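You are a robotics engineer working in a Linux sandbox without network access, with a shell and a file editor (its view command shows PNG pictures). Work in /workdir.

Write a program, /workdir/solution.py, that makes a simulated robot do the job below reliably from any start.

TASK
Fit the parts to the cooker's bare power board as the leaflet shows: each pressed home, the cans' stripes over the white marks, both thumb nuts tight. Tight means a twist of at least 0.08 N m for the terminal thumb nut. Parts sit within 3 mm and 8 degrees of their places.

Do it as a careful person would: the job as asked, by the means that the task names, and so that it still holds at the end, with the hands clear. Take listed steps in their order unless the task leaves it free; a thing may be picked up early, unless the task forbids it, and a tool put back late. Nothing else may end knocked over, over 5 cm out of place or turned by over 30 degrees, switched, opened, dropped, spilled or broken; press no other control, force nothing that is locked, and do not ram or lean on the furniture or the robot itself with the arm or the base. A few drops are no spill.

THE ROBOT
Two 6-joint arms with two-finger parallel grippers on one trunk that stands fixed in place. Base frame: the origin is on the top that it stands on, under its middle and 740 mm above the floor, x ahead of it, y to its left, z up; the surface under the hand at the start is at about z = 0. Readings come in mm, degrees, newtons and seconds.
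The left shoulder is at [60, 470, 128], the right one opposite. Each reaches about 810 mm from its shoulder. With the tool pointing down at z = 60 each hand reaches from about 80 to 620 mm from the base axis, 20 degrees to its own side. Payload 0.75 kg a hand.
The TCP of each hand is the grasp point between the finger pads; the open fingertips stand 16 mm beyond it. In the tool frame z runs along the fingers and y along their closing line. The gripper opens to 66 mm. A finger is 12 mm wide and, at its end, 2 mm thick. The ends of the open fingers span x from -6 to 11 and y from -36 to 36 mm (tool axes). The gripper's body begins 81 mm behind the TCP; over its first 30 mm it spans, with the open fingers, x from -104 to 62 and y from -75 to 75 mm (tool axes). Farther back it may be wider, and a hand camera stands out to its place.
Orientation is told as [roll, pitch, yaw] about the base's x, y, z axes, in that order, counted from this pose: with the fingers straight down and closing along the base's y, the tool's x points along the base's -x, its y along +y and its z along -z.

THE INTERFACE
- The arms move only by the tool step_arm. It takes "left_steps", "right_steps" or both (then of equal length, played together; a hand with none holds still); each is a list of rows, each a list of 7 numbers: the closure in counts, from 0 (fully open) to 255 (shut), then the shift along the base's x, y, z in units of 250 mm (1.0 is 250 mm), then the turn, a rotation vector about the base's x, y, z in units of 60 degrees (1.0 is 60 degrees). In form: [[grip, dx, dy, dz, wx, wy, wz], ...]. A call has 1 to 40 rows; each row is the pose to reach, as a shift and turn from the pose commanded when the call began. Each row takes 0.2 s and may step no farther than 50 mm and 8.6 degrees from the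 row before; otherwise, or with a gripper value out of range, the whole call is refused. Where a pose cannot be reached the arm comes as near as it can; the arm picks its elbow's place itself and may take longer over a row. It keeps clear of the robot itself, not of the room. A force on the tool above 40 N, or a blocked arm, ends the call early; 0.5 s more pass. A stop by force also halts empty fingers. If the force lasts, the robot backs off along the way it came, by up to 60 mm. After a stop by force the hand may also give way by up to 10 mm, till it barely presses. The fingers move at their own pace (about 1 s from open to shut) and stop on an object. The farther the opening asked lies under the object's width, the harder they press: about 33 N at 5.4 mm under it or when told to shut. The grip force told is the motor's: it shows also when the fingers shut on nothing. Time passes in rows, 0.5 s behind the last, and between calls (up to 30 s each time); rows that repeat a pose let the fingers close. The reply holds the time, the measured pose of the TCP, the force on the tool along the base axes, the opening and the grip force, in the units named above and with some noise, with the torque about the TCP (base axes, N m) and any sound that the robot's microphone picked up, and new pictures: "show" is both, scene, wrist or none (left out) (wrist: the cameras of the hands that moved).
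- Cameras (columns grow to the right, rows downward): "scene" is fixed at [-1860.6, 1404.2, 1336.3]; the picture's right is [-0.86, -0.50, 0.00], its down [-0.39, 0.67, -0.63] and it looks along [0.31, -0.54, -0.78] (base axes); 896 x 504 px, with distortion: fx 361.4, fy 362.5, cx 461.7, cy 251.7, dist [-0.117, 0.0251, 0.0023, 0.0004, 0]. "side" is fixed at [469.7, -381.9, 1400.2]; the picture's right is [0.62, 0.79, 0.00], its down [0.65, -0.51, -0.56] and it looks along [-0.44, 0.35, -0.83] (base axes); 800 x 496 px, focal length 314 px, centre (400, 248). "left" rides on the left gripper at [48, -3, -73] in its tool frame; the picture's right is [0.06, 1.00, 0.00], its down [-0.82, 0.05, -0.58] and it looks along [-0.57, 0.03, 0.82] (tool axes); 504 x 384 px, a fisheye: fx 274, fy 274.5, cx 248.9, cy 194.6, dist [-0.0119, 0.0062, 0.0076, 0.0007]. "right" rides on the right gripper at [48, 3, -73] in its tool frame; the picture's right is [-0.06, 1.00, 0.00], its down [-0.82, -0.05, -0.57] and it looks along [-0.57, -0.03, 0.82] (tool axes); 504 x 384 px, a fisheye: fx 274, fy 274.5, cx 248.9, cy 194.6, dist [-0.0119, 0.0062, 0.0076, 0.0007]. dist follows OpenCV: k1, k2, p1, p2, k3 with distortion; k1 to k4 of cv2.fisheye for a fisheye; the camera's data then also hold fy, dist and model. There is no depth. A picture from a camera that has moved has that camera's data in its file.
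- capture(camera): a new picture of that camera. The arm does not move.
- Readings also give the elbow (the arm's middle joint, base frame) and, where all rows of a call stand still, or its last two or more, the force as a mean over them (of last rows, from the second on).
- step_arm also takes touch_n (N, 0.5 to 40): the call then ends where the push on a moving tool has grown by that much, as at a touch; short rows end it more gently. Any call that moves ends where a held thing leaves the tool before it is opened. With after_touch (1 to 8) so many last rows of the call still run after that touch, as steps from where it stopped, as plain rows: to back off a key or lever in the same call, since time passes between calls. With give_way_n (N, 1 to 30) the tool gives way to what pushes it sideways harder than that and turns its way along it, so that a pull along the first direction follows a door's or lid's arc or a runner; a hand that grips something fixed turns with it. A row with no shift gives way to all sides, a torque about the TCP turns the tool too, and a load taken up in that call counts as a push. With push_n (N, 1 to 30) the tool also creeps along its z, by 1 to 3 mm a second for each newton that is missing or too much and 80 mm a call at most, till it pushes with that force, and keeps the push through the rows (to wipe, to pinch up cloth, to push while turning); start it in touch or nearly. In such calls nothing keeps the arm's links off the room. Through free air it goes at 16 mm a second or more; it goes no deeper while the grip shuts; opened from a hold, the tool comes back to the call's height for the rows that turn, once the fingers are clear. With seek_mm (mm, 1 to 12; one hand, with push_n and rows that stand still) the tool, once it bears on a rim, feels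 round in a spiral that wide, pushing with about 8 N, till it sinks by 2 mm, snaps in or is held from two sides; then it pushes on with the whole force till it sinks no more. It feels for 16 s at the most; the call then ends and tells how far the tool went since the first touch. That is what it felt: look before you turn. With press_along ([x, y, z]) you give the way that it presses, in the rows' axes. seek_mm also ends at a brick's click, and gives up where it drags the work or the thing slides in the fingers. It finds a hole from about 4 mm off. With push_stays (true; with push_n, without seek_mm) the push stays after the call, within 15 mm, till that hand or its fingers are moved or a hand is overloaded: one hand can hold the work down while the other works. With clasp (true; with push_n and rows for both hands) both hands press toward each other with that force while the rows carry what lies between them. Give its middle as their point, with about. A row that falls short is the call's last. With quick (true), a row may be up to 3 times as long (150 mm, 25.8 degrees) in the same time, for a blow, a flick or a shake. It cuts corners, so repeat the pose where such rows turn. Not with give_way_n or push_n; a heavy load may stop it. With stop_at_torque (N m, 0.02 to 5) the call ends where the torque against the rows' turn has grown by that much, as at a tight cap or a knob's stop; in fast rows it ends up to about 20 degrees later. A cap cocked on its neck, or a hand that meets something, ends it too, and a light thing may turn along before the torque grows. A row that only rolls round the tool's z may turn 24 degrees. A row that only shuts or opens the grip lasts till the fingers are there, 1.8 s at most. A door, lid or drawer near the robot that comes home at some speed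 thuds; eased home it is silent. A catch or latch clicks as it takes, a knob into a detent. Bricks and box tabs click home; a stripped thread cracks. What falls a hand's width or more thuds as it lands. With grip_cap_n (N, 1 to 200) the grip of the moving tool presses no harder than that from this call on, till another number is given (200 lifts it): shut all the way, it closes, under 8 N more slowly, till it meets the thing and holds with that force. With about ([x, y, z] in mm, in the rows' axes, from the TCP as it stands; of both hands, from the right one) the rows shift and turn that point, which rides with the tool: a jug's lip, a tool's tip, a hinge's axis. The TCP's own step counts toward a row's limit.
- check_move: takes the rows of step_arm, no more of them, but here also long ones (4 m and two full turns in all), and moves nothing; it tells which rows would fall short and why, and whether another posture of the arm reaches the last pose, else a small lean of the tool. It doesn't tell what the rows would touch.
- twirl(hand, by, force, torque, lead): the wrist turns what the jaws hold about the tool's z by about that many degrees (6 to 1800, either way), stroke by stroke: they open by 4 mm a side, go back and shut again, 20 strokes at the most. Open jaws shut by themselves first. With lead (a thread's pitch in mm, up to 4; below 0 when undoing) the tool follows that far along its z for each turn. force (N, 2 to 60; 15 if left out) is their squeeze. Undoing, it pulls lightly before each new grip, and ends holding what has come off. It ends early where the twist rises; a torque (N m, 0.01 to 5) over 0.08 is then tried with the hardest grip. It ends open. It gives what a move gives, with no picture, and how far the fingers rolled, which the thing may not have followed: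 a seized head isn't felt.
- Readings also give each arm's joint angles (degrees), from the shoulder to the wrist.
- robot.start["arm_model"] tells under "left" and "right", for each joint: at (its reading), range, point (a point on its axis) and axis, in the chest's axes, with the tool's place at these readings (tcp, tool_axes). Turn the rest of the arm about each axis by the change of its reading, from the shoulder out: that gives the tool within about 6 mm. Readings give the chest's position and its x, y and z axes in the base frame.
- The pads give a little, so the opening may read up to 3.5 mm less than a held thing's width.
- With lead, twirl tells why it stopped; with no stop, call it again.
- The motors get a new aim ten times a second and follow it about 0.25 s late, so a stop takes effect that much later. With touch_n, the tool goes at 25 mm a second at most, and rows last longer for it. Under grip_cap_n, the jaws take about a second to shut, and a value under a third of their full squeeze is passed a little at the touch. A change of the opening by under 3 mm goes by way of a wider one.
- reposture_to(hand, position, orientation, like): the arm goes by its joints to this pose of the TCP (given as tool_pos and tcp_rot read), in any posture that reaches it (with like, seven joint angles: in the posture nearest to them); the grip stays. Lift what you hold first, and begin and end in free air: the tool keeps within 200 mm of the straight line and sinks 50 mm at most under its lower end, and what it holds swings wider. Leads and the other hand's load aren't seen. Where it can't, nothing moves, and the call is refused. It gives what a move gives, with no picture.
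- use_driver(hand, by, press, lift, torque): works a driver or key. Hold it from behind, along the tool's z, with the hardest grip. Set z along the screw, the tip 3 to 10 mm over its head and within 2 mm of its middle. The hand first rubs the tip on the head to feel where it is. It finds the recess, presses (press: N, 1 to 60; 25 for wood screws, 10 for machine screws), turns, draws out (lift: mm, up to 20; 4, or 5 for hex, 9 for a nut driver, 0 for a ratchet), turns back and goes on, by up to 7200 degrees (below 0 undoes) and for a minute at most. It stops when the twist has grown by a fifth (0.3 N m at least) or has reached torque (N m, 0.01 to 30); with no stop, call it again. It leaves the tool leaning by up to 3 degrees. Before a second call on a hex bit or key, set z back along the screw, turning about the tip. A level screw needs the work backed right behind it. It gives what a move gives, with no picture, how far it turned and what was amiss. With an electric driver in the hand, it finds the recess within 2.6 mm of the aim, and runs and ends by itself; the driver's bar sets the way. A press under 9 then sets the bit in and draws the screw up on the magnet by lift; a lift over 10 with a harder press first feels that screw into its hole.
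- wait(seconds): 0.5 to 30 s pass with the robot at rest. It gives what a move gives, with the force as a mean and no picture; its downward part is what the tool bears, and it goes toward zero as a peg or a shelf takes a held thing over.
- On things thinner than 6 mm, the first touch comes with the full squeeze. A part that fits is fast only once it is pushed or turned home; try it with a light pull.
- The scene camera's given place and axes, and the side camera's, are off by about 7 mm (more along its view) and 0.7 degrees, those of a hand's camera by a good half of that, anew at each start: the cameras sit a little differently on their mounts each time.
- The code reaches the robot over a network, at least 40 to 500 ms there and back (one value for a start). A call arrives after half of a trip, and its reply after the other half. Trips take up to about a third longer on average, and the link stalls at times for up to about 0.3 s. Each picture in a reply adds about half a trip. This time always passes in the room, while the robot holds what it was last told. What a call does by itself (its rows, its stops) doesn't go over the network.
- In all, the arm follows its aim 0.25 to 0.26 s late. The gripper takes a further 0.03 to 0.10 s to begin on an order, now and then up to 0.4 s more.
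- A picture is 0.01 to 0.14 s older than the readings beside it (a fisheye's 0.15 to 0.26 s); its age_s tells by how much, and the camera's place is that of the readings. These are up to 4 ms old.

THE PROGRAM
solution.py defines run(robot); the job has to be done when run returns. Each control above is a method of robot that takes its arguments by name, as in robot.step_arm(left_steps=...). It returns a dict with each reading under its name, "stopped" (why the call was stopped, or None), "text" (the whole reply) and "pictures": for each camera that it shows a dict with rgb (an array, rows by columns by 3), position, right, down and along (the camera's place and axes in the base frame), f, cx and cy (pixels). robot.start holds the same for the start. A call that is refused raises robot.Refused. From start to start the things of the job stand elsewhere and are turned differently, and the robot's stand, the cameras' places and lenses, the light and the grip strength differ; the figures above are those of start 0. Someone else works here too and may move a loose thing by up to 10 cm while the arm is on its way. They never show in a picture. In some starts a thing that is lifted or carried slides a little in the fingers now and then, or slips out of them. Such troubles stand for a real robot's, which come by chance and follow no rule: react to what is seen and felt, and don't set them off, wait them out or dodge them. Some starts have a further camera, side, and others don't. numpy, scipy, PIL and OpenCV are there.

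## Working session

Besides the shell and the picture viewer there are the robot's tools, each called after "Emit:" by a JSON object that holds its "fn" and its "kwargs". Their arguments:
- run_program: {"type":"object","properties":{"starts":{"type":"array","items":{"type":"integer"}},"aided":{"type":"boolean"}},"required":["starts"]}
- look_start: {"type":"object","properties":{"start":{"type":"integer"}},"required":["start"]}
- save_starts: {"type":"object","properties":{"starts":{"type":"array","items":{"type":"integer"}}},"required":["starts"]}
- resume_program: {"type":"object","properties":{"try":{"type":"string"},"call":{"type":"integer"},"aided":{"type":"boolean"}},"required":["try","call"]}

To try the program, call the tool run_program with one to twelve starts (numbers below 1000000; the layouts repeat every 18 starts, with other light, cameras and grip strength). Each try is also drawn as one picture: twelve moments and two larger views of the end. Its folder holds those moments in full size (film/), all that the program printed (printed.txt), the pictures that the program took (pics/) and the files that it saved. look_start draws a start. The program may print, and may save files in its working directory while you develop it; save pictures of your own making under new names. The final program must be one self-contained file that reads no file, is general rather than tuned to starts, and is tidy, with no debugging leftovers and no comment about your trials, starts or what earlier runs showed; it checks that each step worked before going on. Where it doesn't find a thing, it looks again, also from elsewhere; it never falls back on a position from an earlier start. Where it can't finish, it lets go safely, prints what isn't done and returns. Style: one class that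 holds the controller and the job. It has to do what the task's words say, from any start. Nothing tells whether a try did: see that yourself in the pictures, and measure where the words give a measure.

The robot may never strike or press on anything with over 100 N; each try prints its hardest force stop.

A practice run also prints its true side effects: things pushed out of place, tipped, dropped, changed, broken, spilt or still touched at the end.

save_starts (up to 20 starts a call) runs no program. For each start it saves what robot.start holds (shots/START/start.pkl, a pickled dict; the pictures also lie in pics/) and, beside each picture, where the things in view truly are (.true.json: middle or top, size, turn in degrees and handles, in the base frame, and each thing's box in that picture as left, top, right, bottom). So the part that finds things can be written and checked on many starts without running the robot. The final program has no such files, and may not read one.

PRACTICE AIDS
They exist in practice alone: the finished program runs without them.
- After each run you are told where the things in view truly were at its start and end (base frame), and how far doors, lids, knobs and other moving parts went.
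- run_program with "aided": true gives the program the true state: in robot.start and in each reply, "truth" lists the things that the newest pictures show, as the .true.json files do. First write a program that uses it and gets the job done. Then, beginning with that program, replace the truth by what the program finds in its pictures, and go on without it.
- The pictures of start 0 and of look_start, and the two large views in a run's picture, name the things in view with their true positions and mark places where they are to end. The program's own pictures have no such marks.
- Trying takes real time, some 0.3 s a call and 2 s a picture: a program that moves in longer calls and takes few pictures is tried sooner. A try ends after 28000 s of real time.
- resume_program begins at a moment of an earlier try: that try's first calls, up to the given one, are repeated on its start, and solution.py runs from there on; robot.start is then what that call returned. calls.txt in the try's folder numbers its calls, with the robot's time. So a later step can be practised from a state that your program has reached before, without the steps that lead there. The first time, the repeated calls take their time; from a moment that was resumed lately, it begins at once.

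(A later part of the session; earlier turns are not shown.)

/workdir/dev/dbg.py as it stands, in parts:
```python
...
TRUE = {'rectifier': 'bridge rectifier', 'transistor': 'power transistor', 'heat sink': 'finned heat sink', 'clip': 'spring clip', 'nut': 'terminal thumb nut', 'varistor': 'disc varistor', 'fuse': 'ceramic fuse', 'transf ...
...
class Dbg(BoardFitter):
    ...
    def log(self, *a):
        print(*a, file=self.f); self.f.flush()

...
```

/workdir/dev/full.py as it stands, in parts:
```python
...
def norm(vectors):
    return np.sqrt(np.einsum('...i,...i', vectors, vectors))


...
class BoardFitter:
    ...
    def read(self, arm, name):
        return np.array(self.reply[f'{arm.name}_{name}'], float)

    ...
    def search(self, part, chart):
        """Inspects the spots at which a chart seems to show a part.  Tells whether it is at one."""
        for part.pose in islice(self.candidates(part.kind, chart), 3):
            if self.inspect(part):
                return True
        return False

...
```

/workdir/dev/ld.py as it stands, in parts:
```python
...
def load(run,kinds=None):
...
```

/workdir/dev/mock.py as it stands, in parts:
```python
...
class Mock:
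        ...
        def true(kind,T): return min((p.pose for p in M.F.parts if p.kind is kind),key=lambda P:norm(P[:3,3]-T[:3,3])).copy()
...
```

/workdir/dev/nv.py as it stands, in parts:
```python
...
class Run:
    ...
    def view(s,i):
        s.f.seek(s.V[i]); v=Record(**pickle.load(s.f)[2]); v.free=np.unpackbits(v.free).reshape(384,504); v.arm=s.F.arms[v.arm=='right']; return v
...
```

```bash
cd /workdir/dev; grep -ho 'heard: [^|]*' ../runs/0*/log.txt | sort | uniq -c | sort -rn; T='s/TRUE\[([^]]*)\]/T[\1]/; s/ #[0-9]+//; s/ F=.*//'; ./L 19:44 446 510 'push|pressed|inspect|!|take|misfit|sits|again|====' | sed -E "$T" | cut -c1-125 | grep -v 'force=\(8\|17\|21\) [^s]*$'; ./L 19:45 584 640 'push|pressed|inspect|!|take|misfit|sits|again|====' | sed -E "$T" | cut -c1-125 | grep -v 'force=\(8\|17\|21\) [^s]*$'
```

```text
    139 heard: snap
     33 heard: pop
     16 heard: snap, pop
      2 heard: thud 
      2 heard: snap, snap
      2 heard: pop, pop
n447 push force=3 off=[-0.3 -1.6 5.4]
n449 push force=13 off=[-0.3 -1.8 0.2]
n452 push force=25 off=[-0.2 -1.9 -0.2]
n456 inspect at[208.6 64.1 48.8] up[0 0 1] T[2.4 -3 2.7] tilt 0 sc=46 sh=0.75 lead=7.06
n457 misfit beside=2.37 above=-0.20 turned=0.97
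n458 push force=3 off=[-0.2 -0.3 2.5]
n460 push force=13 off=[-0.5 -0.2 1.2]
n463 push force=25 off=[-1.4 -0.2 1]
n464 pressed home height=1.04 fast=False
n468 again d[0 0.4 0.1] r[-1.6 -0.3 0.4] T[2.7 -3 2.6] tilt 2 sc=46 sh=0.75
n469 misfit beside=2.30 above=-0.11 turned=1.47
n470 push force=3 off=[-0.3 -0.7 1.2]
n472 push force=13 off=[-0.5 -0.6 1.2]
n475 push force=25 off=[-0.8 -0.6 1.1]
n476 pressed home height=1.11 fast=False
n480 again d[0 -0.1 -0.1] r[0.9 -0.2 0] T[2.6 -3.1 2.7] tilt 1 sc=46 sh=0.75
n481 misfit beside=2.24 above=-0.21 turned=0.77
n482 push force=3 off=[0.4 -0.4 1.6]
n484 push force=13 off=[-0.3 -0.4 1.4]
n487 push force=25 off=[-0.5 -0.3 1.2]
n488 pressed home height=1.16 fast=False
n492 again d[0 0.1 0.1] r[-0.3 0 -0.2] T[2.7 -3.1 2.6] tilt 2 sc=46 sh=0.76
n493 misfit beside=2.23 above=-0.13 turned=0.86
n494 push force=3 off=[-0.5 0.5 3.5]
n496 push force=13 off=[-0.9 0.3 1.2]
n499 push force=25 off=[-1.5 -0.1 1]
n500 pressed home height=0.96 fast=True
n503 sits d[-2.1 0.2 -0.2] r[-2.5 0 0.1] T[2.9 -3.1 2.6] tilt 4 sc=56 sh=0.77 flipped=56.26
n504 ==== fuse t=3975 real=5519
n505 again d[-0.4 0.1 0.5] r[0.1 1.4 -0.1] T[3 -3.4 1.3] tilt 15 sc=21 sh=0.65
n506 misfit beside=70.78 above=-26.68 turned=1.45
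n509 take off=[-0.2 -0.3 0.6] opening=5.10 width=6.20
n584 push force=3 off=[1.7 0.2 6.2]
n586 push force=13 off=[1.9 -0.9 -0.2]
n589 push force=25 off=[1.9 -1.2 -0.6]
n593 inspect at[297.7 -58.6 46.6] up[0 0 1] T[5.2 -1.3 0.9] tilt 0 sc=61 sh=0.80 lead=0.04
n597 inspect at[297.7 -58.7 46.6] up[0 0 1] T[5.2 -1.3 0.9] tilt 0 sc=57 sh=0.84 lead=0.28
n598 misfit beside=2.84 above=-0.56 turned=2.17
n599 push force=3 off=[0.6 0.1 0.6]
n601 push force=13 off=[0.5 0.2 -0.3]
n604 push force=25 off=[0.5 0.1 -0.5]
n605 pressed home height=-0.49 fast=True
n608 sits d[-0.5 -1 -3.1] r[-0.5 1 0] T[6.6 -2 3.5] tilt 0 sc=18 sh=0.69 flipped=18.62
n612 again d[-1 -2.2 -0.5] r[-0.6 0.5 0.1] T[5.4 -1.6 0.8] tilt 0 sc=58 sh=0.80
n613 misfit beside=2.49 above=-0.46 turned=0.79
n614 push force=3 off=[0 0.2 0.8]
n616 push force=13 off=[0 0 -0.5]
n619 push force=25 off=[-0.3 0 -0.8]
n620 pressed home height=-0.82 fast=True
n623 sits d[-0.5 -1 -3.1] r[-0.8 0.4 0] T[6.6 -2 3.4] tilt 0 sc=20 sh=0.69 flipped=20.14
n627 inspect at[297.7 -58.6 46.7] up[0 0 1] T[5.2 -1.3 0.8] tilt 0 sc=61 sh=0.82 lead=0.29
n631 inspect at[297.8 -58.6 46.6] up[0 0 1] T[5.2 -1.2 0.9] tilt 0 sc=56 sh=0.84 lead=0.13
n632 misfit beside=2.85 above=-0.51 turned=2.29
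n633 push force=3 off=[-0.2 0.9 0.9]
n635 push force=13 off=[-0.2 0.8 -0.4]
n638 push force=25 off=[-0.3 0.7 -0.7]
n639 pressed home height=-0.69 fast=True
```

```bash
cd /workdir/dev; cat > pp.py <<'E'
import re,glob,sys
for f in sorted(glob.glob(f'../runs/{int(sys.argv[1]):03d}_*/log.txt')):
    tag=''; out={}
    for l in open(f):
        m=re.match(r'n(\d+) #\d+ ==== (.*?)  ',l)
        if m: tag='n'+m[1]+' '+m[2]
        m=re.match(r'  #(\d+) \d+s \w (\S*) .*heard: ([^|\n]*)',l)
        if m: out.setdefault(tag,[]).append('#%s %s:%s'%(m[1],'/'.join(w for w in m[2].split('/') if w not in('advance',))[-22:],m[3]))
    for t,v in out.items():
        if len(v)>1 or not v[0].endswith(':snap'): print(f[-10:-8],t,' '.join(v))
E
python3 pp.py 19; ./L 19:38 135 175 'misfit|inspect|again|pressed' | cut -c1-130; sed -n '/^n134 /,/^n138 /p' ../runs/019_start38/log.txt | grep -v view | cut -c1-170
```

```text
38 n121 clip #285 insert/press/push:snap, pop
39 n91 clip #214 insert/press/push:snap, pop #216 t/withdraw/set_opening:snap
39 n113 clip #244 insert/press/push:snap, pop #246 t/withdraw/set_opening:snap
39 n232 fuse #597 insert/press/push:snap #624 pick/slide:pop #637 insert/press/push:snap #666 pick/slide:pop #682 insert/press/push:snap
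40 n114 heat sink #617 insert/press/push:snap #618 insert/press:pop #634 press_home/press/push:snap
40 n270 clip #723 insert/press/push:snap, pop #725 t/withdraw/set_opening:snap
40 n398 fuse #1163 insert/press/push:snap #1196 pick/slide:pop #1213 insert/press/push:snap #1246 pick/slide:pop #1262 insert/press/push:snap
42 n87 heat sink #223 insert/press/push:snap #224 insert/press:pop #239 press_home/press/push:snap
42 n118 clip #274 insert/press/push:snap, pop #276 t/withdraw/set_opening:snap
43 n192 clip #569 insert/press/push:snap #570 insert/press:pop
43 n450 blue can #1158 hand_over/go/travel:thud  #1227 insert/press/push:snap
44 n73 heat sink #200 insert/press/push:snap #201 insert/press:pop #216 press_home/press/push:snap
44 n109 clip #274 insert/press/push:snap #275 insert/press:pop, pop #276 t/withdraw/set_opening:snap
45 n95 heat sink #294 insert/press/push:snap #295 insert/press:pop #310 press_home/press/push:snap
45 n165 clip #344 insert/press/push:snap, pop
47 n107 clip #260 insert/press/push:snap, pop
47 n196 clip #422 insert/press/push:snap, snap #423 insert/press:pop
47 n661 blue box #1531 insert/press/push:snap #1533 t/withdraw/set_opening:pop #1549 press_home/press/push:snap
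n140 #291 inspect at[291.6 -13.9 61.1] up[0 0 1] TRUE[1.4 0.9 -0.1] tilt 0 sc=22 sh=0.64 lead=inf
n141 #291 misfit beside=0.02 above=0.70 turned=0.92
n148 #309 pressed home height=-1.37 fast=False
n152 #313 again d[0.7 0.5 -1.1] r[3 -2.3 0.8] TRUE[1.9 0.2 0] tilt 0 sc=20 sh=0.64
n153 #313 misfit beside=1.33 above=-0.35 turned=3.87
n160 #328 pressed home height=-1.54 fast=False
n164 #332 again d[0.1 0 -0.2] r[1.4 -1.4 0.3] TRUE[3 0.1 0.1] tilt 0 sc=22 sh=0.66
n165 #332 misfit beside=1.68 above=-0.47 turned=5.79
n172 #347 pressed home height=-1.27 fast=False
n134 #283 hover  miss=[0.1 -0.4 -0.8]
  #284 813s r insert/press/push [291.2, -12.6, 79.5] [1.1, 0.6, -86.9] F [-1.3, -1.6, 4.6] op 11.5 23.4  
n135 #284 push  force=3 off=[0.4 0.1 1.4] sounds= F=[-1.3 -1.6 4.6]
  #285 814s r insert/press/push [290.4, -12.0, 78.3] [1.0, 0.5, -86.8] F [-2.9, -6.1, 5.8] op 11.5 24.3  heard: snap, pop
! #285 r insert/press/push heard: snap, pop
n136 #285 push  force=8 off=[-0.4 0.6 0.1] sounds=snap, pop F=[-2.9 -6.1 5.8]
  #286 816s r advance/insert/press [290.4, -12.2, 78.6] [1.0, 0.5, -86.8] F [3.3, 5.5, -0.6] op 11.5 23.4  
  #287 817s r insert/withdraw/set_opening [289.7, -12.0, 78.9] [0.9, 0.5, -86.8] F [2.9, 5.1, -1.0] op 15.2 0.4  
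  #288 820s r insert/withdraw/slide [289.7, -11.1, 116.4] [1.0, 0.6, -86.8] F [0.7, 1.0, -2.6] op 15.2 0.0  
n137 #291 anchor  match=0.88 area=4521 way=[0.3 0.9 1.4] yaw=-0.04
n138 #291 anchor  match=0.90 area=3749 way=[-0.4 0.3 -0.1] yaw=-0.02
```

```bash
cd /workdir/dev; ls ../runs/019_start38; cat > tt.py <<'E'
# truth changes of things near the board between calls
from nv import *
import re
R=Run(sys.argv[1]); a,b=int(sys.argv[2]),int(sys.argv[3]); n=0; last={}; out=[]
for l in open(R.dir+'/log.txt'):
    m=re.match(r'  #(\d+)',l)
    if m:
        n=int(m[1])
        if a<=n<=b and 'heard' in l: out.append('\n#%d %s:'%(n,l.split('heard:')[1].strip()))
    m=re.match(r'  view (\d+)',l)
    if m and a<=n<=b:
        for t in R.view(int(m[1])).truth or ():
            if re.search(sys.argv[4],t['name']) and 'centre' in t and 40<t['centre'][2]<66:
                s='%s%s y%d t%d'%(t['name'].split()[-1][:5],np.int32(t['centre']),t['yaw'],t['tilt'])
                if s not in last.setdefault(t['name'],[])[-1-('clip' in t['name']):]: last[t['name']].append(s); out.append('#%d '%n+s+';')
print(sys.argv[1],*out)
E
python3 tt.py 19:38 240 470 'rectif|transis|sink|clip'; python3 tt.py 19:47 240 450 'rectif|transis|sink|clip'; python3 tt.py 19:44 190 290 'rectif|transis|sink|clip';  python3 tt.py 19:43 550 600 'rectif|transis|sink|clip'
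```

```text
calls.txt
film
film.png
log.pkl
log.txt
pics
printed.txt
solution.py
19:38 #248 trans[292  27  50] y90 t0; #248 recti[292 -13  50] y90 t0; #248 sink[310   5  52] y-90 t0; 
#259 snap: #262 sink[310   5  51] y-90 t0; 
#285 snap, pop: #289 trans[292  27  50] y90 t1; #289 sink[310   5  52] y-90 t0; #289 clip[293 -13  61] y91 t0; #311 recti[292 -13  50] y90 t1; #311 sink[310   5  51] y-90 t0; #311 clip[293 -13  60] y91 t0; #330 clip[294 -13  60] y91 t0; #349 trans[292  27  50] y90 t0; #349 recti[292 -13  50] y90 t0; #446 recti[292 -14  50] y90 t0;
19:47 #240 trans[292 -23  50] y90 t0; #240 recti[292 -63  50] y-90 t1; #240 sink[310 -45  51] y-90 t0; 
#260 snap, pop: #265 sink[310 -45  52] y-90 t0; #265 clip[294 -63  61] y91 t0; #282 sink[310 -45  51] y-90 t0; #282 clip[294 -63  60] y91 t0; #302 trans[292 -23  50] y90 t1; 
#422 snap, snap: 
#423 pop: #427 trans[292 -23  50] y90 t0; #427 clip[294 -23  60] y91 t0;
19:44 #190 trans[292  27  50] y90 t1; #190 recti[292 -13  50] y-90 t0; #199 sink[310   5  60] y-90 t1; 
#200 snap: 
#201 pop: #204 sink[310   5  52] y-90 t0; 
#216 snap: #220 sink[310   5  51] y-90 t0; 
#274 snap: 
#275 pop, pop: 
#276 snap: #279 trans[292  27  50] y90 t0; #279 clip[294 -12  60] y-90 t6;
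19:43 #555 trans[342  27  50] y90 t1; #555 recti[342 -13  50] y-90 t0; #555 sink[360   5  51] y-90 t0; 
#569 snap: 
#570 pop: #573 sink[360   5  52] y-90 t0; #573 clip[344  27  61] y-89 t0; #591 sink[360   5  51] y-90 t0; #591 clip[344  27  60] y-89 t0;
```

```bash
cd /workdir/dev; cat > M <<'E'
#!/bin/bash
./L "$1" $2 $3 "${4:-.}" "${5:-anchor|hover|misfit|push|====}" | sed -E 's/TRUE\[([^]]*)\]/T[\1]/; s/ #[0-9]+//; s/ F=.*//; s/ room=.*//; s/ width=.*//; s/stopped in row [0-9]+ \([a-z]+ hand\): //; s/; the commanded.*//' | python3 -c "
import sys,re
for l in sys.stdin: print(re.sub(r'(?<=[ ])([Trp]|at)\[(.*?)\]',lambda m:m[1]+'['+' '.join(str(round(float(x))) for x in m[2].split())+']',l.rstrip())[:130])"
E
chmod +x M; ./M 19:40 55 90;  echo; ./M 19:43 52 92
```

```text
n56 again d[-0.1 0.2 -0.1] r[1 0 1] T[0 3 0] tilt 0 sc=56 sh=0.66
n58 chain R 0.4 (w5 t0 p[0 0 11]) picktilt 2
n59 pregrasp d[-0.1 0.2 -0.2] r[0 0 0] T[0 3 1] tilt 0 sh=0.79 opening=19.00
n60 take off=[-0.3 -0.2 -0.3] opening=3.80
n61 feel d[-0.1 -0.1 0] r[0 1 0] T[0 2 0] tilt 1 sc=18 sh=0.40
n62 chain R 0.4 (w5 t1 p[0 0 11])
n63 examine d[3.2 1.5 0.5] r[-5 0 176] T[1 2 -1] tilt 53 sc=43 lead=27.06 sh=0.54
n64 chain R 1.1 (w5 t2 p[3 0 12])
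n66 feel d[1.3 -0.2 0.7] r[0 1 0] T[-1 1 0] tilt 3 sc=-0 sh=0.42
n69 feel d[0.1 -0.4 0.5] r[-1 13 0] T[0 1 0] tilt 4 best=10 sc=7 sh=0.54
n70 chain R 1.5 (w5 t16 p[1 1 11])
n71 examine d[1.3 -1 -0.7] r[3 -13 3] T[0 3 -1] tilt 53 sc=54 lead=33.32 sh=0.63
n72 chain R 0.5 (w5 t4 p[0 1 12])
n74 feel d[2.9 0 2.6] r[0 13 -2] T[-1 3 -2] tilt 5 best=11 sc=8 sh=0.43
n75 chain R 1.9 (w5 t16 p[-2 1 9])
n76 examine d[-1.9 -2 -2.3] r[0 -14 2] T[0 3 -1] tilt 52 sc=49 lead=23.69 sh=0.58
n77 chain R 0.5 (w5 t3 p[-1 1 12])
n79 feel d[0.3 0.5 0.1] r[0 1 0] T[-2 1 1] tilt 4 sc=3 sh=0.35
n82 feel d[0 -0.1 0] r[0 0 0] T[-1 1 1] tilt 5 sc=2 sh=0.30
n83 chain R 0.5 (w5 t4 p[-1 0 12])
n84 examine d[-0.8 -1.9 0.1] r[0 4 -1] T[1 3 -1] tilt 52 sc=37 lead=10.32 sh=0.52
n85 inspect at[280 -369 2] up[0 -1 0] T[1 2 0] tilt 90 sc=103 sh=0.73 lead=46.52
n87 chain RL 16 (w16 t90 p[0 0 4]) (w5 t0 p[0 0 18]) picktilt 2
n88 pregrasp d[-0.5 0.4 0] r[0 0 0] T[2 3 1] tilt 90 sh=0.79 opening=30.00
n89 take off=[-0.1 -0.1 -0.1] opening=15.00
n90 feel d[0.1 0 0] r[3 0 0] T[1 2 0] tilt 90 sc=127 sh=0.77

n53 again d[0.3 -0.3 0.5] r[-2 -1 0] T[-3 -3 -1] tilt 0 sc=62 sh=0.62
n55 chain R 1.1 (w5 t15 p[0 0 11]) picktilt 15
n56 pregrasp d[1.3 0.1 0] r[0 0 0] T[-2 -4 -1] tilt 0 sh=0.86 opening=19.00
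n57 take off=[0.4 0 -0.5] opening=3.80
n58 feel d[-0.4 0.4 -0.1] r[0 0 0] T[-1 -4 -2] tilt 2 sc=8 sh=0.41
n59 chain R 0.9 (w5 t15 p[0 0 12])
n60 examine d[2.4 -0.8 0] r[-1 -1 -4] T[-1 -1 1] tilt 41 sc=50 lead=26.32 sh=0.63
n61 chain R 1.5 (w5 t16 p[-2 0 12])
n63 feel d[-0.4 -0.2 -0.1] r[0 -2 0] T[0 -2 -1] tilt 2 sc=2 sh=0.18
n64 chain R 1.4 (w5 t17 p[-2 0 12])
n65 examine d[0.8 -0.2 1] r[-1 -3 0] T[-2 0 0] tilt 41 sc=51 lead=30.04 sh=0.62
n66 chain R 2.1 (w5 t20 p[-3 0 12])
n68 feel d[-1.7 -0.1 -0.7] r[0 0 0] T[0 -4 -2] tilt 4 best=2 sc=3 sh=0.19
n69 chain R 1.5 (w5 t20 p[-1 0 13])
n70 examine d[2.6 -0.6 -1.6] r[1 -1 0] T[-1 0 1] tilt 39 sc=49 lead=22.78 sh=0.63
n71 chain R 2.4 (w5 t20 p[-4 0 15])
n73 feel d[-1.2 0 -0.1] r[0 -1 0] T[1 -2 0] tilt 4 sc=1 sh=0.15
n74 chain R 2 (w5 t21 p[-2 0 15])
n75 examine d[2.6 -1 1.1] r[3 4 1] T[-1 0 1] tilt 39 sc=46 lead=18.47 sh=0.59
n76 inspect at[311 -387 4] up[0.1 -1 0] T[-4 -3 -1] tilt 90 sc=122 sh=0.63 lead=45.16
n78 chain RL 16.5 (w16 t90 p[0 0 4]) (w5 t0 p[0 0 18]) picktilt 4
n79 pregrasp d[0.4 0.1 -0.6] r[0 -1 0] T[-3 -3 -1] tilt 90 sh=0.70 opening=30.00
n80 take off=[-0.4 -0.2 -1.9] opening=14.80
n81 feel d[0 0.1 0.3] r[-3 0 0] T[-3 -3 -1] tilt 90 sc=161 sh=0.83
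n82 chain RL 10.1 (w16 t93 p[0 -2 4]) (w5 t0 p[0 0 18])
n83 examine d[0.2 -1.3 -1.8] r[3 1 7] T[0 -1 -1] tilt 49 sc=12 lead=4.63 sh=0.56
n84 TROUBLE why=the left hand missed the transistor
n85 chain RL 10.8 (w16 t90 p[0 -1 5]) (w5 t15 p[0 0 18])
n86 examine d[-0.5 -0.8 -0.4] r[-2 1 -6] T[-1 -1 0] tilt 49 sc=14 lead=5.33 sh=0.59
n87 TROUBLE why=the left hand missed the transistor
n88 chain RL 10.6 (w16 t91 p[0 -1 6]) (w5 t0 p[0 0 18])
n89 examine d[0 0.3 1.8] r[-2 3 0] T[2 -2 -1] tilt 38 sc=13 lead=4.70 sh=0.65
n90 take off=[0 1.4 -0.7] opening=3.80
n91 feel d[0.6 0.3 -0.3] r[0 0 0] T[1 -2 -1] tilt 38 sc=11 sh=0.48
n92 chain L 0.4 (w5 t0 p[-1 0 18])
```

```bash
cd /workdir/dev; python3 nv.py r20 s220 19:40 61 66 69 63 19:43 58 63 60 91 83 86; sed -n '/^n83 /,/^n84 /p' ../runs/019_start43/log.txt | grep '^  #' | cut -c1-130
```

```text
  #201 713s l advance/hand_over/set_opening [287.1, -29.5, 247.1] [-55.9, 12.9, -13.9] F [0.6, -1.1, -0.9] op 11.3 0.1  
  #202 716s l hand_over/go/travel [269.4, -39.9, 248.6] [-50.0, 4.7, 9.8] F [0.7, -2.0, 1.6] op 11.3 0.1  
  #203 718s l hand_over/creep [268.6, -53.4, 232.9] [-49.7, 4.9, 9.7] F [-4.4, 8.5, -5.7] op 11.3 0.0  
  #204 720s l hand_over/creep/settle [269.2, -53.7, 233.7] [-49.7, 4.8, 9.9] F [-1.6, 4.0, -3.4] op 11.3 0.0  
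  #205 721s l hand_over/creep/settle [269.7, -54.0, 231.9] [-49.4, 4.6, 9.9] F [-1.7, 2.4, -4.1] op 11.3 0.0  
  #206 723s l hand_over/creep/settle [269.4, -54.3, 232.4] [-49.6, 4.7, 9.9] F [-2.2, 4.0, -3.8] op 11.3 0.0  
  #207 724s l hand_over/creep/settle [269.4, -54.4, 232.4] [-49.6, 4.9, 9.9] F [2.4, -1.6, 0.7] op 11.3 0.1  
  #208 726s l hand_over/creep/settle [267.7, -54.9, 231.4] [-49.7, 5.0, 9.3] F [1.3, -3.2, -0.4] op 11.3 0.0  
  #209 728s l hand_over/creep/settle [267.9, -54.8, 231.6] [-49.7, 5.0, 9.4] F [1.5, -4.1, 0.5] op 11.3 0.0  
  #210 730s l hand_over/creep [271.2, -59.9, 231.2] [-49.9, 4.4, 9.8] F [-0.6, 5.7, 2.4] op 11.6 1.2  
  #211 732s l hand_over/creep/settle [271.3, -60.2, 230.8] [-49.9, 4.6, 9.9] F [-3.3, 10.4, -2.7] op 11.0 0.1  
  #212 733s l hand_over/creep/settle [272.0, -61.2, 229.6] [-50.0, 4.5, 9.9] F [2.2, 0.6, 2.9] op 11.6 1.6  
  #213 735s l hand_over/creep/settle [271.3, -61.0, 229.1] [-50.0, 4.7, 9.7] F [-2.6, 8.0, -0.9] op 11.0 0.1  
  #214 736s l hand_over/creep/settle [271.3, -61.3, 229.3] [-50.0, 4.5, 9.7] F [2.8, -1.8, 5.1] op 11.6 1.3  
  #215 738s l hand_over/creep/settle [271.0, -61.2, 228.6] [-49.9, 4.6, 9.8] F [-2.3, 5.2, -0.4] op 10.7 0.0  
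  #216 739s l hand_over/creep/settle [270.9, -61.3, 229.0] [-50.0, 4.3, 9.4] F [-0.3, 2.3, 1.3] op 11.6 1.5  
  #217 741s l hand_over/creep/settle [270.9, -61.3, 228.8] [-50.0, 4.5, 9.6] F [4.3, -4.1, 5.8] op 11.6 1.0  
  #218 743s l hand_over/creep/settle [270.9, -61.3, 228.8] [-50.0, 4.6, 9.8] F [-1.9, 3.9, 0.4] op 11.6 1.7  
  #219 744s l hand_over/withdraw/set_opening [270.9, -61.3, 228.9] [-50.0, 4.6, 9.8] F [-1.2, 3.8, 0.0] op 11.6 0.9  
  #220 746s l hand_over/withdraw/slide [269.1, -34.0, 254.7] [-50.2, 4.5, 9.7] F [5.7, -7.4, 2.6] op 11.3 0.0  
```

View /tmp/o.png

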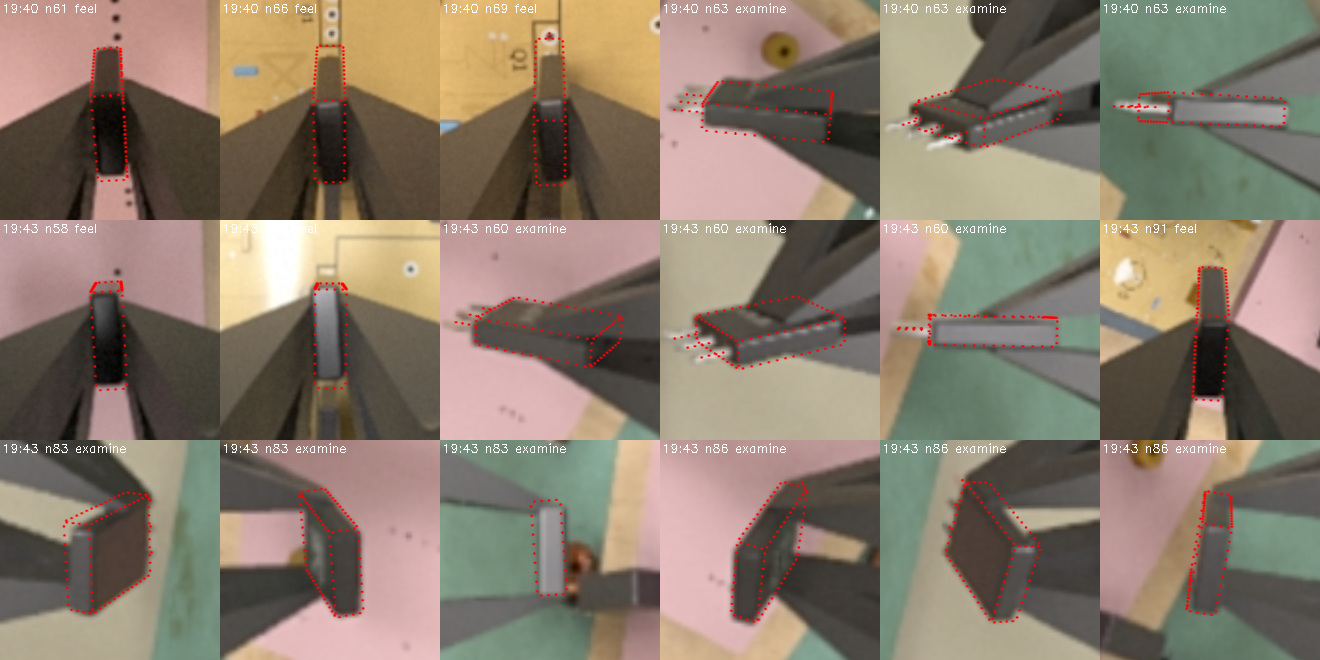

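```bash
cd /workdir/dev; ./M 19:40 114 172 . 'anchor|hover|misfit|push|====|again|pregrasp' | head -24; echo; ./M 19:38 301 342 . 'anchor|hover|push|====|feel|stroke|pregr' | head -14; echo;  ./M 19:43 267 330 . 'anchor|hover|push|====|stroke|pregr|take' | head -22; echo; ./M 19:45 249 300 . 'anchor|hover|push|====|feel|stroke|pregr' | head -12
```

```text
n115 candidates heat sink found=[(76, 41, 154)]
n116 inspect at[42 156 16] up[0 -1 0] T[-2 0 0] tilt 90 sc=308 sh=0.42 lead=25.92
n117 inspect at[42 157 15] up[0 -1 0] T[-2 0 0] tilt 90 sc=269 sh=0.44 lead=35.44
n118 candidates heat sink found=[]
n119 TROUBLE why=the heat sink was not found
n120 candidates heat sink found=[(64, 42, 156)]
n121 inspect at[42 156 15] up[0 -1 0] T[-2 0 0] tilt 90 sc=301 sh=0.50 lead=32.53
n122 inspect at[42 156 14] up[0 -1 0] T[-2 0 0] tilt 90 sc=272 sh=0.47 lead=35.22
n123 candidates heat sink found=[]
n124 TROUBLE why=the heat sink was not found
n125 candidates heat sink found=[(85, 40, 156)]
n126 inspect at[42 156 14] up[0 -1 0] T[-1 0 1] tilt 90 sc=307 sh=0.46 lead=30.53
n127 inspect at[42 156 14] up[0 -1 0] T[-1 0 1] tilt 90 sc=289 sh=0.47 lead=49.67
n128 candidates heat sink found=[(6, 44, 155)]
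n129 inspect at[42 156 14] up[0 -1 0] T[-2 0 1] tilt 90 sc=344 sh=0.50 lead=28.28
n130 inspect at[42 156 14] up[0 -1 0] T[-2 0 0] tilt 90 sc=280 sh=0.45 lead=20.97
n131 TROUBLE why=the heat sink was not found
n132 candidates heat sink found=[(85, 42, 156)]
n133 inspect at[43 156 16] up[0 -1 0] T[-2 0 -1] tilt 90 sc=307 sh=0.46 lead=8.76
n134 inspect at[42 156 15] up[0 -1 0] T[-2 0 0] tilt 90 sc=274 sh=0.45 lead=26.17
n135 candidates heat sink found=[(19, 40, 155)]
n136 inspect at[42 155 17] up[0 -1 0] T[-2 2 -2] tilt 90 sc=278 sh=0.39 lead=5.65
n137 inspect at[42 156 15] up[0 -1 0] T[-2 0 0] tilt 90 sc=251 sh=0.41 lead=34.27
n138 TROUBLE why=the heat sink was not found

n302 candidates nut found=[(110, 313, 226), (1, 379, 176)]
n303 inspect at[314 226 27] up[0 0 1] T[1 1 0] tilt 0 sc=90 sh=0.79 lead=0.20
n304 misfit beside=295.17 above=-34.86 turned=2.17
n305 chain L 0.2 (w16 t0 p[0 0 7]) picktilt 2
n307 take off=[-0.6 0.1 -0.4] opening=14.80
n309 chain L 0.1 (w16 t1 p[0 0 7])
n319 nut off=[-0.3 -1 5.6]
n323 inspect at[216 -53 66] up[0 0 1] T[2 1 0] tilt 0 sc=33 sh=0.73 lead=0.30
n324 misfit beside=0.16 above=4.83 turned=1.20
! r advance/tighten the torque grew by the amount asked
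! r advance/tighten the torque grew by the amount asked
n341 sits d[-0.1 0.1 -0.1] r[0 0 0] T[2 1 0] tilt 0 sc=35 sh=0.77 flipped=35.32

n268 inspect at[372 270 27] up[0 0 1] T[4 -5 0] tilt 0 sc=72 sh=0.65 lead=0.05
n269 misfit beside=335.17 above=-34.84 turned=0.89
n270 chain L 1 (w16 t15 p[0 0 7]) picktilt 14
n273 feel d[-0.1 0.2 -0.1] r[0 0 0] T[3 -4 0] tilt 1 sc=74 sh=0.86
n274 chain L 0.7 (w16 t15 p[0 0 8])
n276 feel d[0.3 1.2 -1.1] r[0 0 0] T[0 -4 -2] tilt 1 sc=62 sh=0.80
n279 feel d[0 0.1 -0.1] r[0 0 0] T[1 -4 -2] tilt 1 sc=45 sh=0.75
n282 feel d[0 0 0] r[0 0 0] T[0 -4 -2] tilt 1 sc=47 sh=0.78
n284 nut off=[1.4 -1.9 8.6]
n288 inspect at[269 -50 51] up[-0.1 -0.4 -0.9] T[51 -2 11] tilt 0 sc=10 sh=0.52 lead=0.13
n292 inspect at[268 -50 52] up[-0.1 -0.3 -1] T[52 -2 10] tilt 0 sc=1 sh=0.46 lead=0.06
n296 candidates nut found=[(38, 290, -101), (2, 337, 12)]
n297 inspect at[290 -102 19] up[-0.2 -0.3 0.9] T[-2 -2 1] tilt 159 sc=59 sh=0.59 lead=0.30
n298 misfit beside=58.04 above=-42.53 turned=22.69
n299 chain R 1.8 (w16 t15 p[0 0 7]) picktilt 12
n302 feel d[0.1 -0.1 -0.1] r[0 0 0] T[0 -2 0] tilt 158 sc=60 sh=0.67
n303 chain R 0.8 (w16 t15 p[0 0 8])
n305 feel d[0 -0.1 -0.1] r[-1 0 0] T[-1 -4 0] tilt 175 sc=53 sh=0.68
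n308 feel d[0.1 -0.1 0] r[0 0 0] T[0 -5 0] tilt 176 sc=34 sh=0.66
n310 nut off=[0.5 0 6]
n314 inspect at[269 -49 63] up[0.3 0 -0.9] T[-1 -2 -1] tilt 180 sc=16 sh=0.54 lead=0.08
n315 misfit beside=1.84 above=11.88 turned=161.41

n250 candidates nut found=[(0, 422, 129), (0, 540, 121), (68, 381, -240)]
n251 inspect at[381 -242 26] up[0 0 1] T[5 0 0] tilt 0 sc=86 sh=0.66 lead=0.03
n252 misfit beside=154.96 above=-35.15 turned=2.85
n253 chain R 0.2 (w16 t0 p[0 0 7]) picktilt 3
n255 take off=[-0.7 0.4 1.3] opening=14.00
n257 chain R 0.4 (w16 t0 p[-1 1 6])
n267 nut off=[-0.1 -0.9 4.9]
n271 inspect at[316 -101 66] up[0 0 1] T[5 -1 0] tilt 0 sc=29 sh=0.78 lead=0.23
n272 misfit beside=0.19 above=4.66 turned=1.01
! r advance/tighten the torque grew by the amount asked
! r advance/tighten the torque grew by the amount asked
n289 sits d[-0.1 -0.2 -0.1] r[0 0 0] T[4 -1 0] tilt 0 sc=10 sh=0.70 flipped=10.52
```

```bash
cd /workdir/dev; ./M 19:42 622 660 . 'anchor|hover|misfit|push|====|^!' | head -20; echo; ./M 19:43 450 470 | head -14; echo; ./M 19:40 543 566 . 'anchor|hover|misfit|push|====|pregr'; python3 - <<'E'
import json,glob,re,collections
c=collections.Counter()
for f in glob.glob('../shots/*/pics/*scene.true.json'):
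    for t in json.load(open(f))['things']:
        if re.search('nut|clip|fuse|varis|rectif|transis',t['name']): c[t['name'],t['tilt']//10*10,t['centre'][2]]+=1
print(c)
import numpy as np
for f in sorted(glob.glob('../runs/019_*/log.txt')):
    for m in re.finditer(r'^n(\d+) #\d+ inspect (.*?)at\[(.*?)\].*?(?:TRUE\[(.*?)\] tilt \d+ )?score=(\S+) share=(\S+)',open(f).read(),flags=re.M):
        e=np.linalg.norm(np.array(m[4].split(),float)) if m[4] else 99; sc,sh=float(m[5]),float(m[6])
        if e>14 and sh>.36 and sc>10: print('FALSE',f[-10:-8],m[1],m[2],m[3],int(sc),sh,end='; ')
        elif e<14 and sh<.49 and 'start40' not in f: print('missed',f[-10:-8],m[1],m[2],int(sc),sh,end='; ')
E
```

```text
n623 again d[0.2 -0.1 0.2] r[0 0 1] T[9 -1 1] tilt 92 sc=215 sh=0.64
n625 chain none
n626 TROUBLE why=no grasp reaches the choke
n627 again d[0.3 0.4 -0.1] r[0 -1 0] T[9 -1 1] tilt 92 sc=211 sh=0.61
n629 chain RL 32.5 (w31 t90 p[-2 0 19]) (w12 t0 p[0 0 28]) picktilt 3
n630 pregrasp d[0.4 -0.5 -0.1] r[0 0 0] T[8 -1 2] tilt 92 sh=0.61 opening=36.00
n631 TROUBLE why=the fingers missed the choke
n632 inspect at[128 -266 17] up[-1 0 -0.1] T[9 -1 2] tilt 92 sc=250 sh=0.66 lead=137.07
n634 chain none
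n635 TROUBLE why=no grasp reaches the choke
n636 again d[-1.2 0.5 0.5] r[-1 1 0] T[9 -1 1] tilt 92 sc=215 sh=0.64
n638 chain RL 35.6 (w31 t90 p[2 0 19]) (w12 t0 p[0 0 28]) picktilt 4
n639 pregrasp d[0.4 -0.5 0.1] r[1 0 0] T[9 -1 1] tilt 92 sh=0.61 opening=36.00
n640 TROUBLE why=the fingers missed the choke
n641 inspect at[127 -266 17] up[-1 0 -0.1] T[9 -1 2] tilt 92 sc=255 sh=0.68 lead=148.85
n643 chain RL 39.5 (w31 t90 p[-2 0 19]) (w12 t0 p[0 0 28]) picktilt 4
n644 pregrasp d[0.5 -0.8 0.4] r[-1 0 0] T[8 -1 2] tilt 92 sh=0.72 opening=36.00
n645 TROUBLE why=the fingers missed the choke
n646 inspect at[127 -265 18] up[-1 0 -0.1] T[9 -1 1] tilt 92 sc=240 sh=0.73 lead=153.87
n648 chain RL 46.2 (w31 t90 p[2 0 19]) (w12 t0 p[0 0 28]) picktilt 3

n451 again d[-0.3 0.3 -0.2] r[1 1 0] T[3 -4 -1] tilt 90 sc=133 sh=0.81
n453 chain LR 11.7 (w12 t105 p[0 0 4]) (w12 t0 p[0 0 16]) picktilt 13
n454 pregrasp d[0 -0.7 0.7] r[0 0 0] T[3 -6 -1] tilt 90 sh=0.82 opening=26.50
n455 take off=[0 0.4 -2] opening=11.00
n456 feel d[0 0 -0.1] r[1 3 -8] T[3 -5 -1] tilt 90 sc=96 sh=0.80
n457 chain LR 10.1 (w12 t108 p[-2 0 3]) (w12 t0 p[0 0 16])
n458 examine d[-0.5 0.4 -0.3] r[0 -5 -3] T[0 -3 0] tilt 59 sc=20 lead=8.53 sh=0.63
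! r hand_over/go/travel heard: thud | the held thing left the tool
n459 TROUBLE why=the blue can left the fingers
! r look_at/close_views/travel right hand out of reach, approached as far as the arm can: row 9 (row 9: joint 5 at its end (1 is a
n460 inspect at[220 -47 23] up[-0.6 -0.5 -0.6] T[-37 252 -7] tilt 90 sc=0 sh=0.00 lead=0.00
n461 candidates blue can found=[]
n462 candidates blue can found=[(7, 340, -416)]
n463 inspect at[341 -417 7] up[0.7 0.8 0] T[-5 -2 -1] tilt 90 sc=92 sh=0.59 lead=2.81

n544 again d[0.3 -0.3 -0.6] r[0 0 0] T[-1 0 0] tilt 90 sc=87 sh=0.76
n546 chain LR 20.4 (w14 t105 p[0 0 2]) (w14 t0 p[0 0 8]) picktilt 14
n548 take off=[0.8 0 -0.3] opening=12.50
n549 feel d[-0.2 -0.1 -0.8] r[-2 1 1] T[-2 1 -2] tilt 90 sc=59 sh=0.75
n550 chain none
n551 inspect at[422 384 7] up[-0.2 -1 0] T[-4 4 0] tilt 90 sc=89 sh=0.80 lead=14.78
n553 chain L 32.5 (w14 t60 p[0 0 8]) picktilt 37
! l pick/creep the force on the tool changed by as much as was asked
n555 take off=[0.3 0.5 -2] opening=12.50
n556 feel d[0.6 -0.1 1.4] r[-3 1 3] T[-4 4 -1] tilt 90 sc=52 sh=0.66
n557 chain none
n558 inspect at[424 382 8] up[-0.7 -0.7 0] T[-3 4 -1] tilt 90 sc=99 sh=0.78 lead=25.78
n560 chain LR 21 (w14 t120 p[0 0 2]) (w14 t0 p[0 0 8]) picktilt 32
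n562 take off=[0.4 -0.1 -0.3] opening=12.50
n563 feel d[-0.3 0.3 -0.6] r[2 -1 -5] T[-3 3 -1] tilt 90 sc=78 sh=0.86
n564 chain LR 17 (w14 t118 p[0 -1 3]) (w14 t0 p[0 0 8])
n565 examine d[1 1.8 0] r[1 0 -1] T[-2 2 1] tilt 55 sc=23 lead=4.05 sh=0.69
n566 take off=[-0.9 -0.9 -0.6] opening=12.20
Counter({('spring clip', 0, 26.0): 33, ('terminal thumb nut', 0, 27.0): 31, ('bridge rectifier', 0, 29.0): 20, ('power transistor', 0, 29.0): 19, ('disc varistor', 0, 27.0): 18, ('ceramic fuse', 10, 25.0): 3})
missed 38 31 nut  -13 0.29; missed 42 30 buzzer  -19 0.29; FALSE 43 288  269.0 -50.1 51.1 10 0.52; missed 44 166  -2 0.39; missed 44 170  -5 0.36; FALSE 44 182  239.7 76.7 33.0 13 0.49; FALSE 44 214  239.9 76.6 33.0 13 0.49; FALSE 44 227  240.0 76.6 33.2 12 0.48; FALSE 44 238  143.7 -30.6 21.0 11 0.48; FALSE 44 286  239.6 76.6 33.0 13 0.49; FALSE 44 311  239.7 76.6 33.1 14 0.5; FALSE 44 324  239.7 76.5 33.1 12 0.48; FALSE 44 338  240.5 76.7 32.4 14 0.51; missed 45 15 nut  -16 0.29; 
```

```bash
cd /workdir/dev; python3 nv.py r42 s330 19:42 632 630 19:38 r30 31.01 19:45 15.0 19:42 30.0;  sed -n '/^n630 /,/^n631 /p' ../runs/019_start42/log.txt | grep '^  #' | cut -c1-110 | sed -n '1p;3,6p;$p'; ./M 19:38 1 34 'nut'; ./M 19:45 1 34 'nut';  ./M 19:42 1 36 'buzz|black|transf'; ./M 19:47 1 40 'blue can'
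```

```text
  #1304 3262s r pick/creep [132.0, -249.8, 43.6] [-2.7, 0.9, 91.2] F [-1.2, 1.8, -1.0] op 35.9 0.1  
  #1306 3264s l creep/relax/resync [337.5, 415.4, 212.7] [-3.6, 0.5, 20.1] F [-3.2, -0.6, -4.2] op 19.9 0.1  
  #1307 3265s r creep/relax/resync [133.3, -248.7, 37.0] [-3.1, 0.5, 90.9] F [-1.5, 2.7, -0.4] op 35.9 0.1  
  #1308 3266s r pick/withdraw/set_opening [133.4, -248.7, 37.0] [-3.1, 0.5, 90.9] F [-0.3, 2.0, -1.7] op 35.9 
  #1309 3268s r pick/withdraw/slide [134.4, -247.2, 76.4] [-3.5, 0.2, 90.8] F [0.2, -1.1, 1.3] op 35.9 0.1  
  #1309 3268s r pick/withdraw/slide [134.4, -247.2, 76.4] [-3.5, 0.2, 90.8] F [0.2, -1.1, 1.3] op 35.9 0.1  
n10 candidates nut found=[(103, 297, -220), (0, 379, 176), (0, 496, -80)]
n11 candidates nut found=[(0, 379, 176), (0, 496, -80)]
n16 inspect nut at[298 -221 28] up[0 0 1] T[3 0 -1] tilt 0 sc=91 sh=0.67 lead=0.26
n30 candidates nut found=[(0, 379, 176), (0, 297, -221), (0, 496, -80), (85, 217, 241)]
n31 inspect nut at[217 238 32] up[-0.9 0.3 -0.3] T[2 4 -5] tilt 0 sc=-13 sh=0.29 lead=0.13
n10 candidates nut found=[(1, 424, 130), (94, 333, -254), (85, 238, 220), (23, 333, -255)]
n11 candidates nut found=[(1, 424, 130), (85, 238, 220), (83, 238, 220), (1, 424, 130)]
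n15 inspect nut at[337 -255 32] up[0.9 -0.1 -0.4] T[1 0 -5] tilt 0 sc=-16 sh=0.29 lead=0.18
n27 inspect nut at[238 221 27] up[0 0 1] T[7 0 0] tilt 0 sc=70 sh=0.67 lead=0.21
n31 candidates nut found=[(1, 424, 130), (94, 333, -254), (23, 333, -255), (102, 333, -254), (1, 424, 129)]
n32 inspect nut at[316 -285 -31] up[0.9 0.4 -0.1] T[70 43 58] tilt 0 sc=-18 sh=0.22 lead=0.17
n33 inspect nut at[425 131 10] up[0.2 0.9 -0.2] T[-39 -373 17] tilt 0 sc=24 sh=0.27 lead=0.41
n6 candidates black box found=[(104, 366, -360)]
n7 candidates transformer found=[(29, 206, 313)]
n12 candidates buzzer found=[(33, 259, 307)]
n14 inspect black box at[366 -360 8] up[0 -1 0] T[9 -1 1] tilt 90 sc=298 sh=0.59 lead=21.05
n29 inspect transformer at[208 312 10] up[-1 0 0] T[5 -2 0] tilt 90 sc=153 sh=0.67 lead=124.47
n30 inspect buzzer at[259 307 5] up[0.5 0.9 0] T[4 -2 2] tilt 90 sc=-19 sh=0.29 lead=0.95
n31 candidates buzzer found=[(32, 259, 307), (32, 258, 306)]
n32 inspect buzzer at[257 294 12] up[-0.2 -0.6 0.8] T[0 78 -3] tilt 90 sc=-50 sh=0.23 lead=0.36
n8 candidates blue can found=[(48, 217, 320), (10, 232, -284)]
n9 candidates blue can found=[(10, 232, -284), (17, 217, 320), (7, 231, -284)]
n29 inspect blue can at[218 320 5] up[-0.6 -0.8 0] T[-4 1 1] tilt 90 sc=71 sh=0.78 lead=30.42
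n30 inspect blue can at[218 320 6] up[-0.6 -0.8 0] T[-3 2 0] tilt 90 sc=67 sh=0.80 lead=28.48
```

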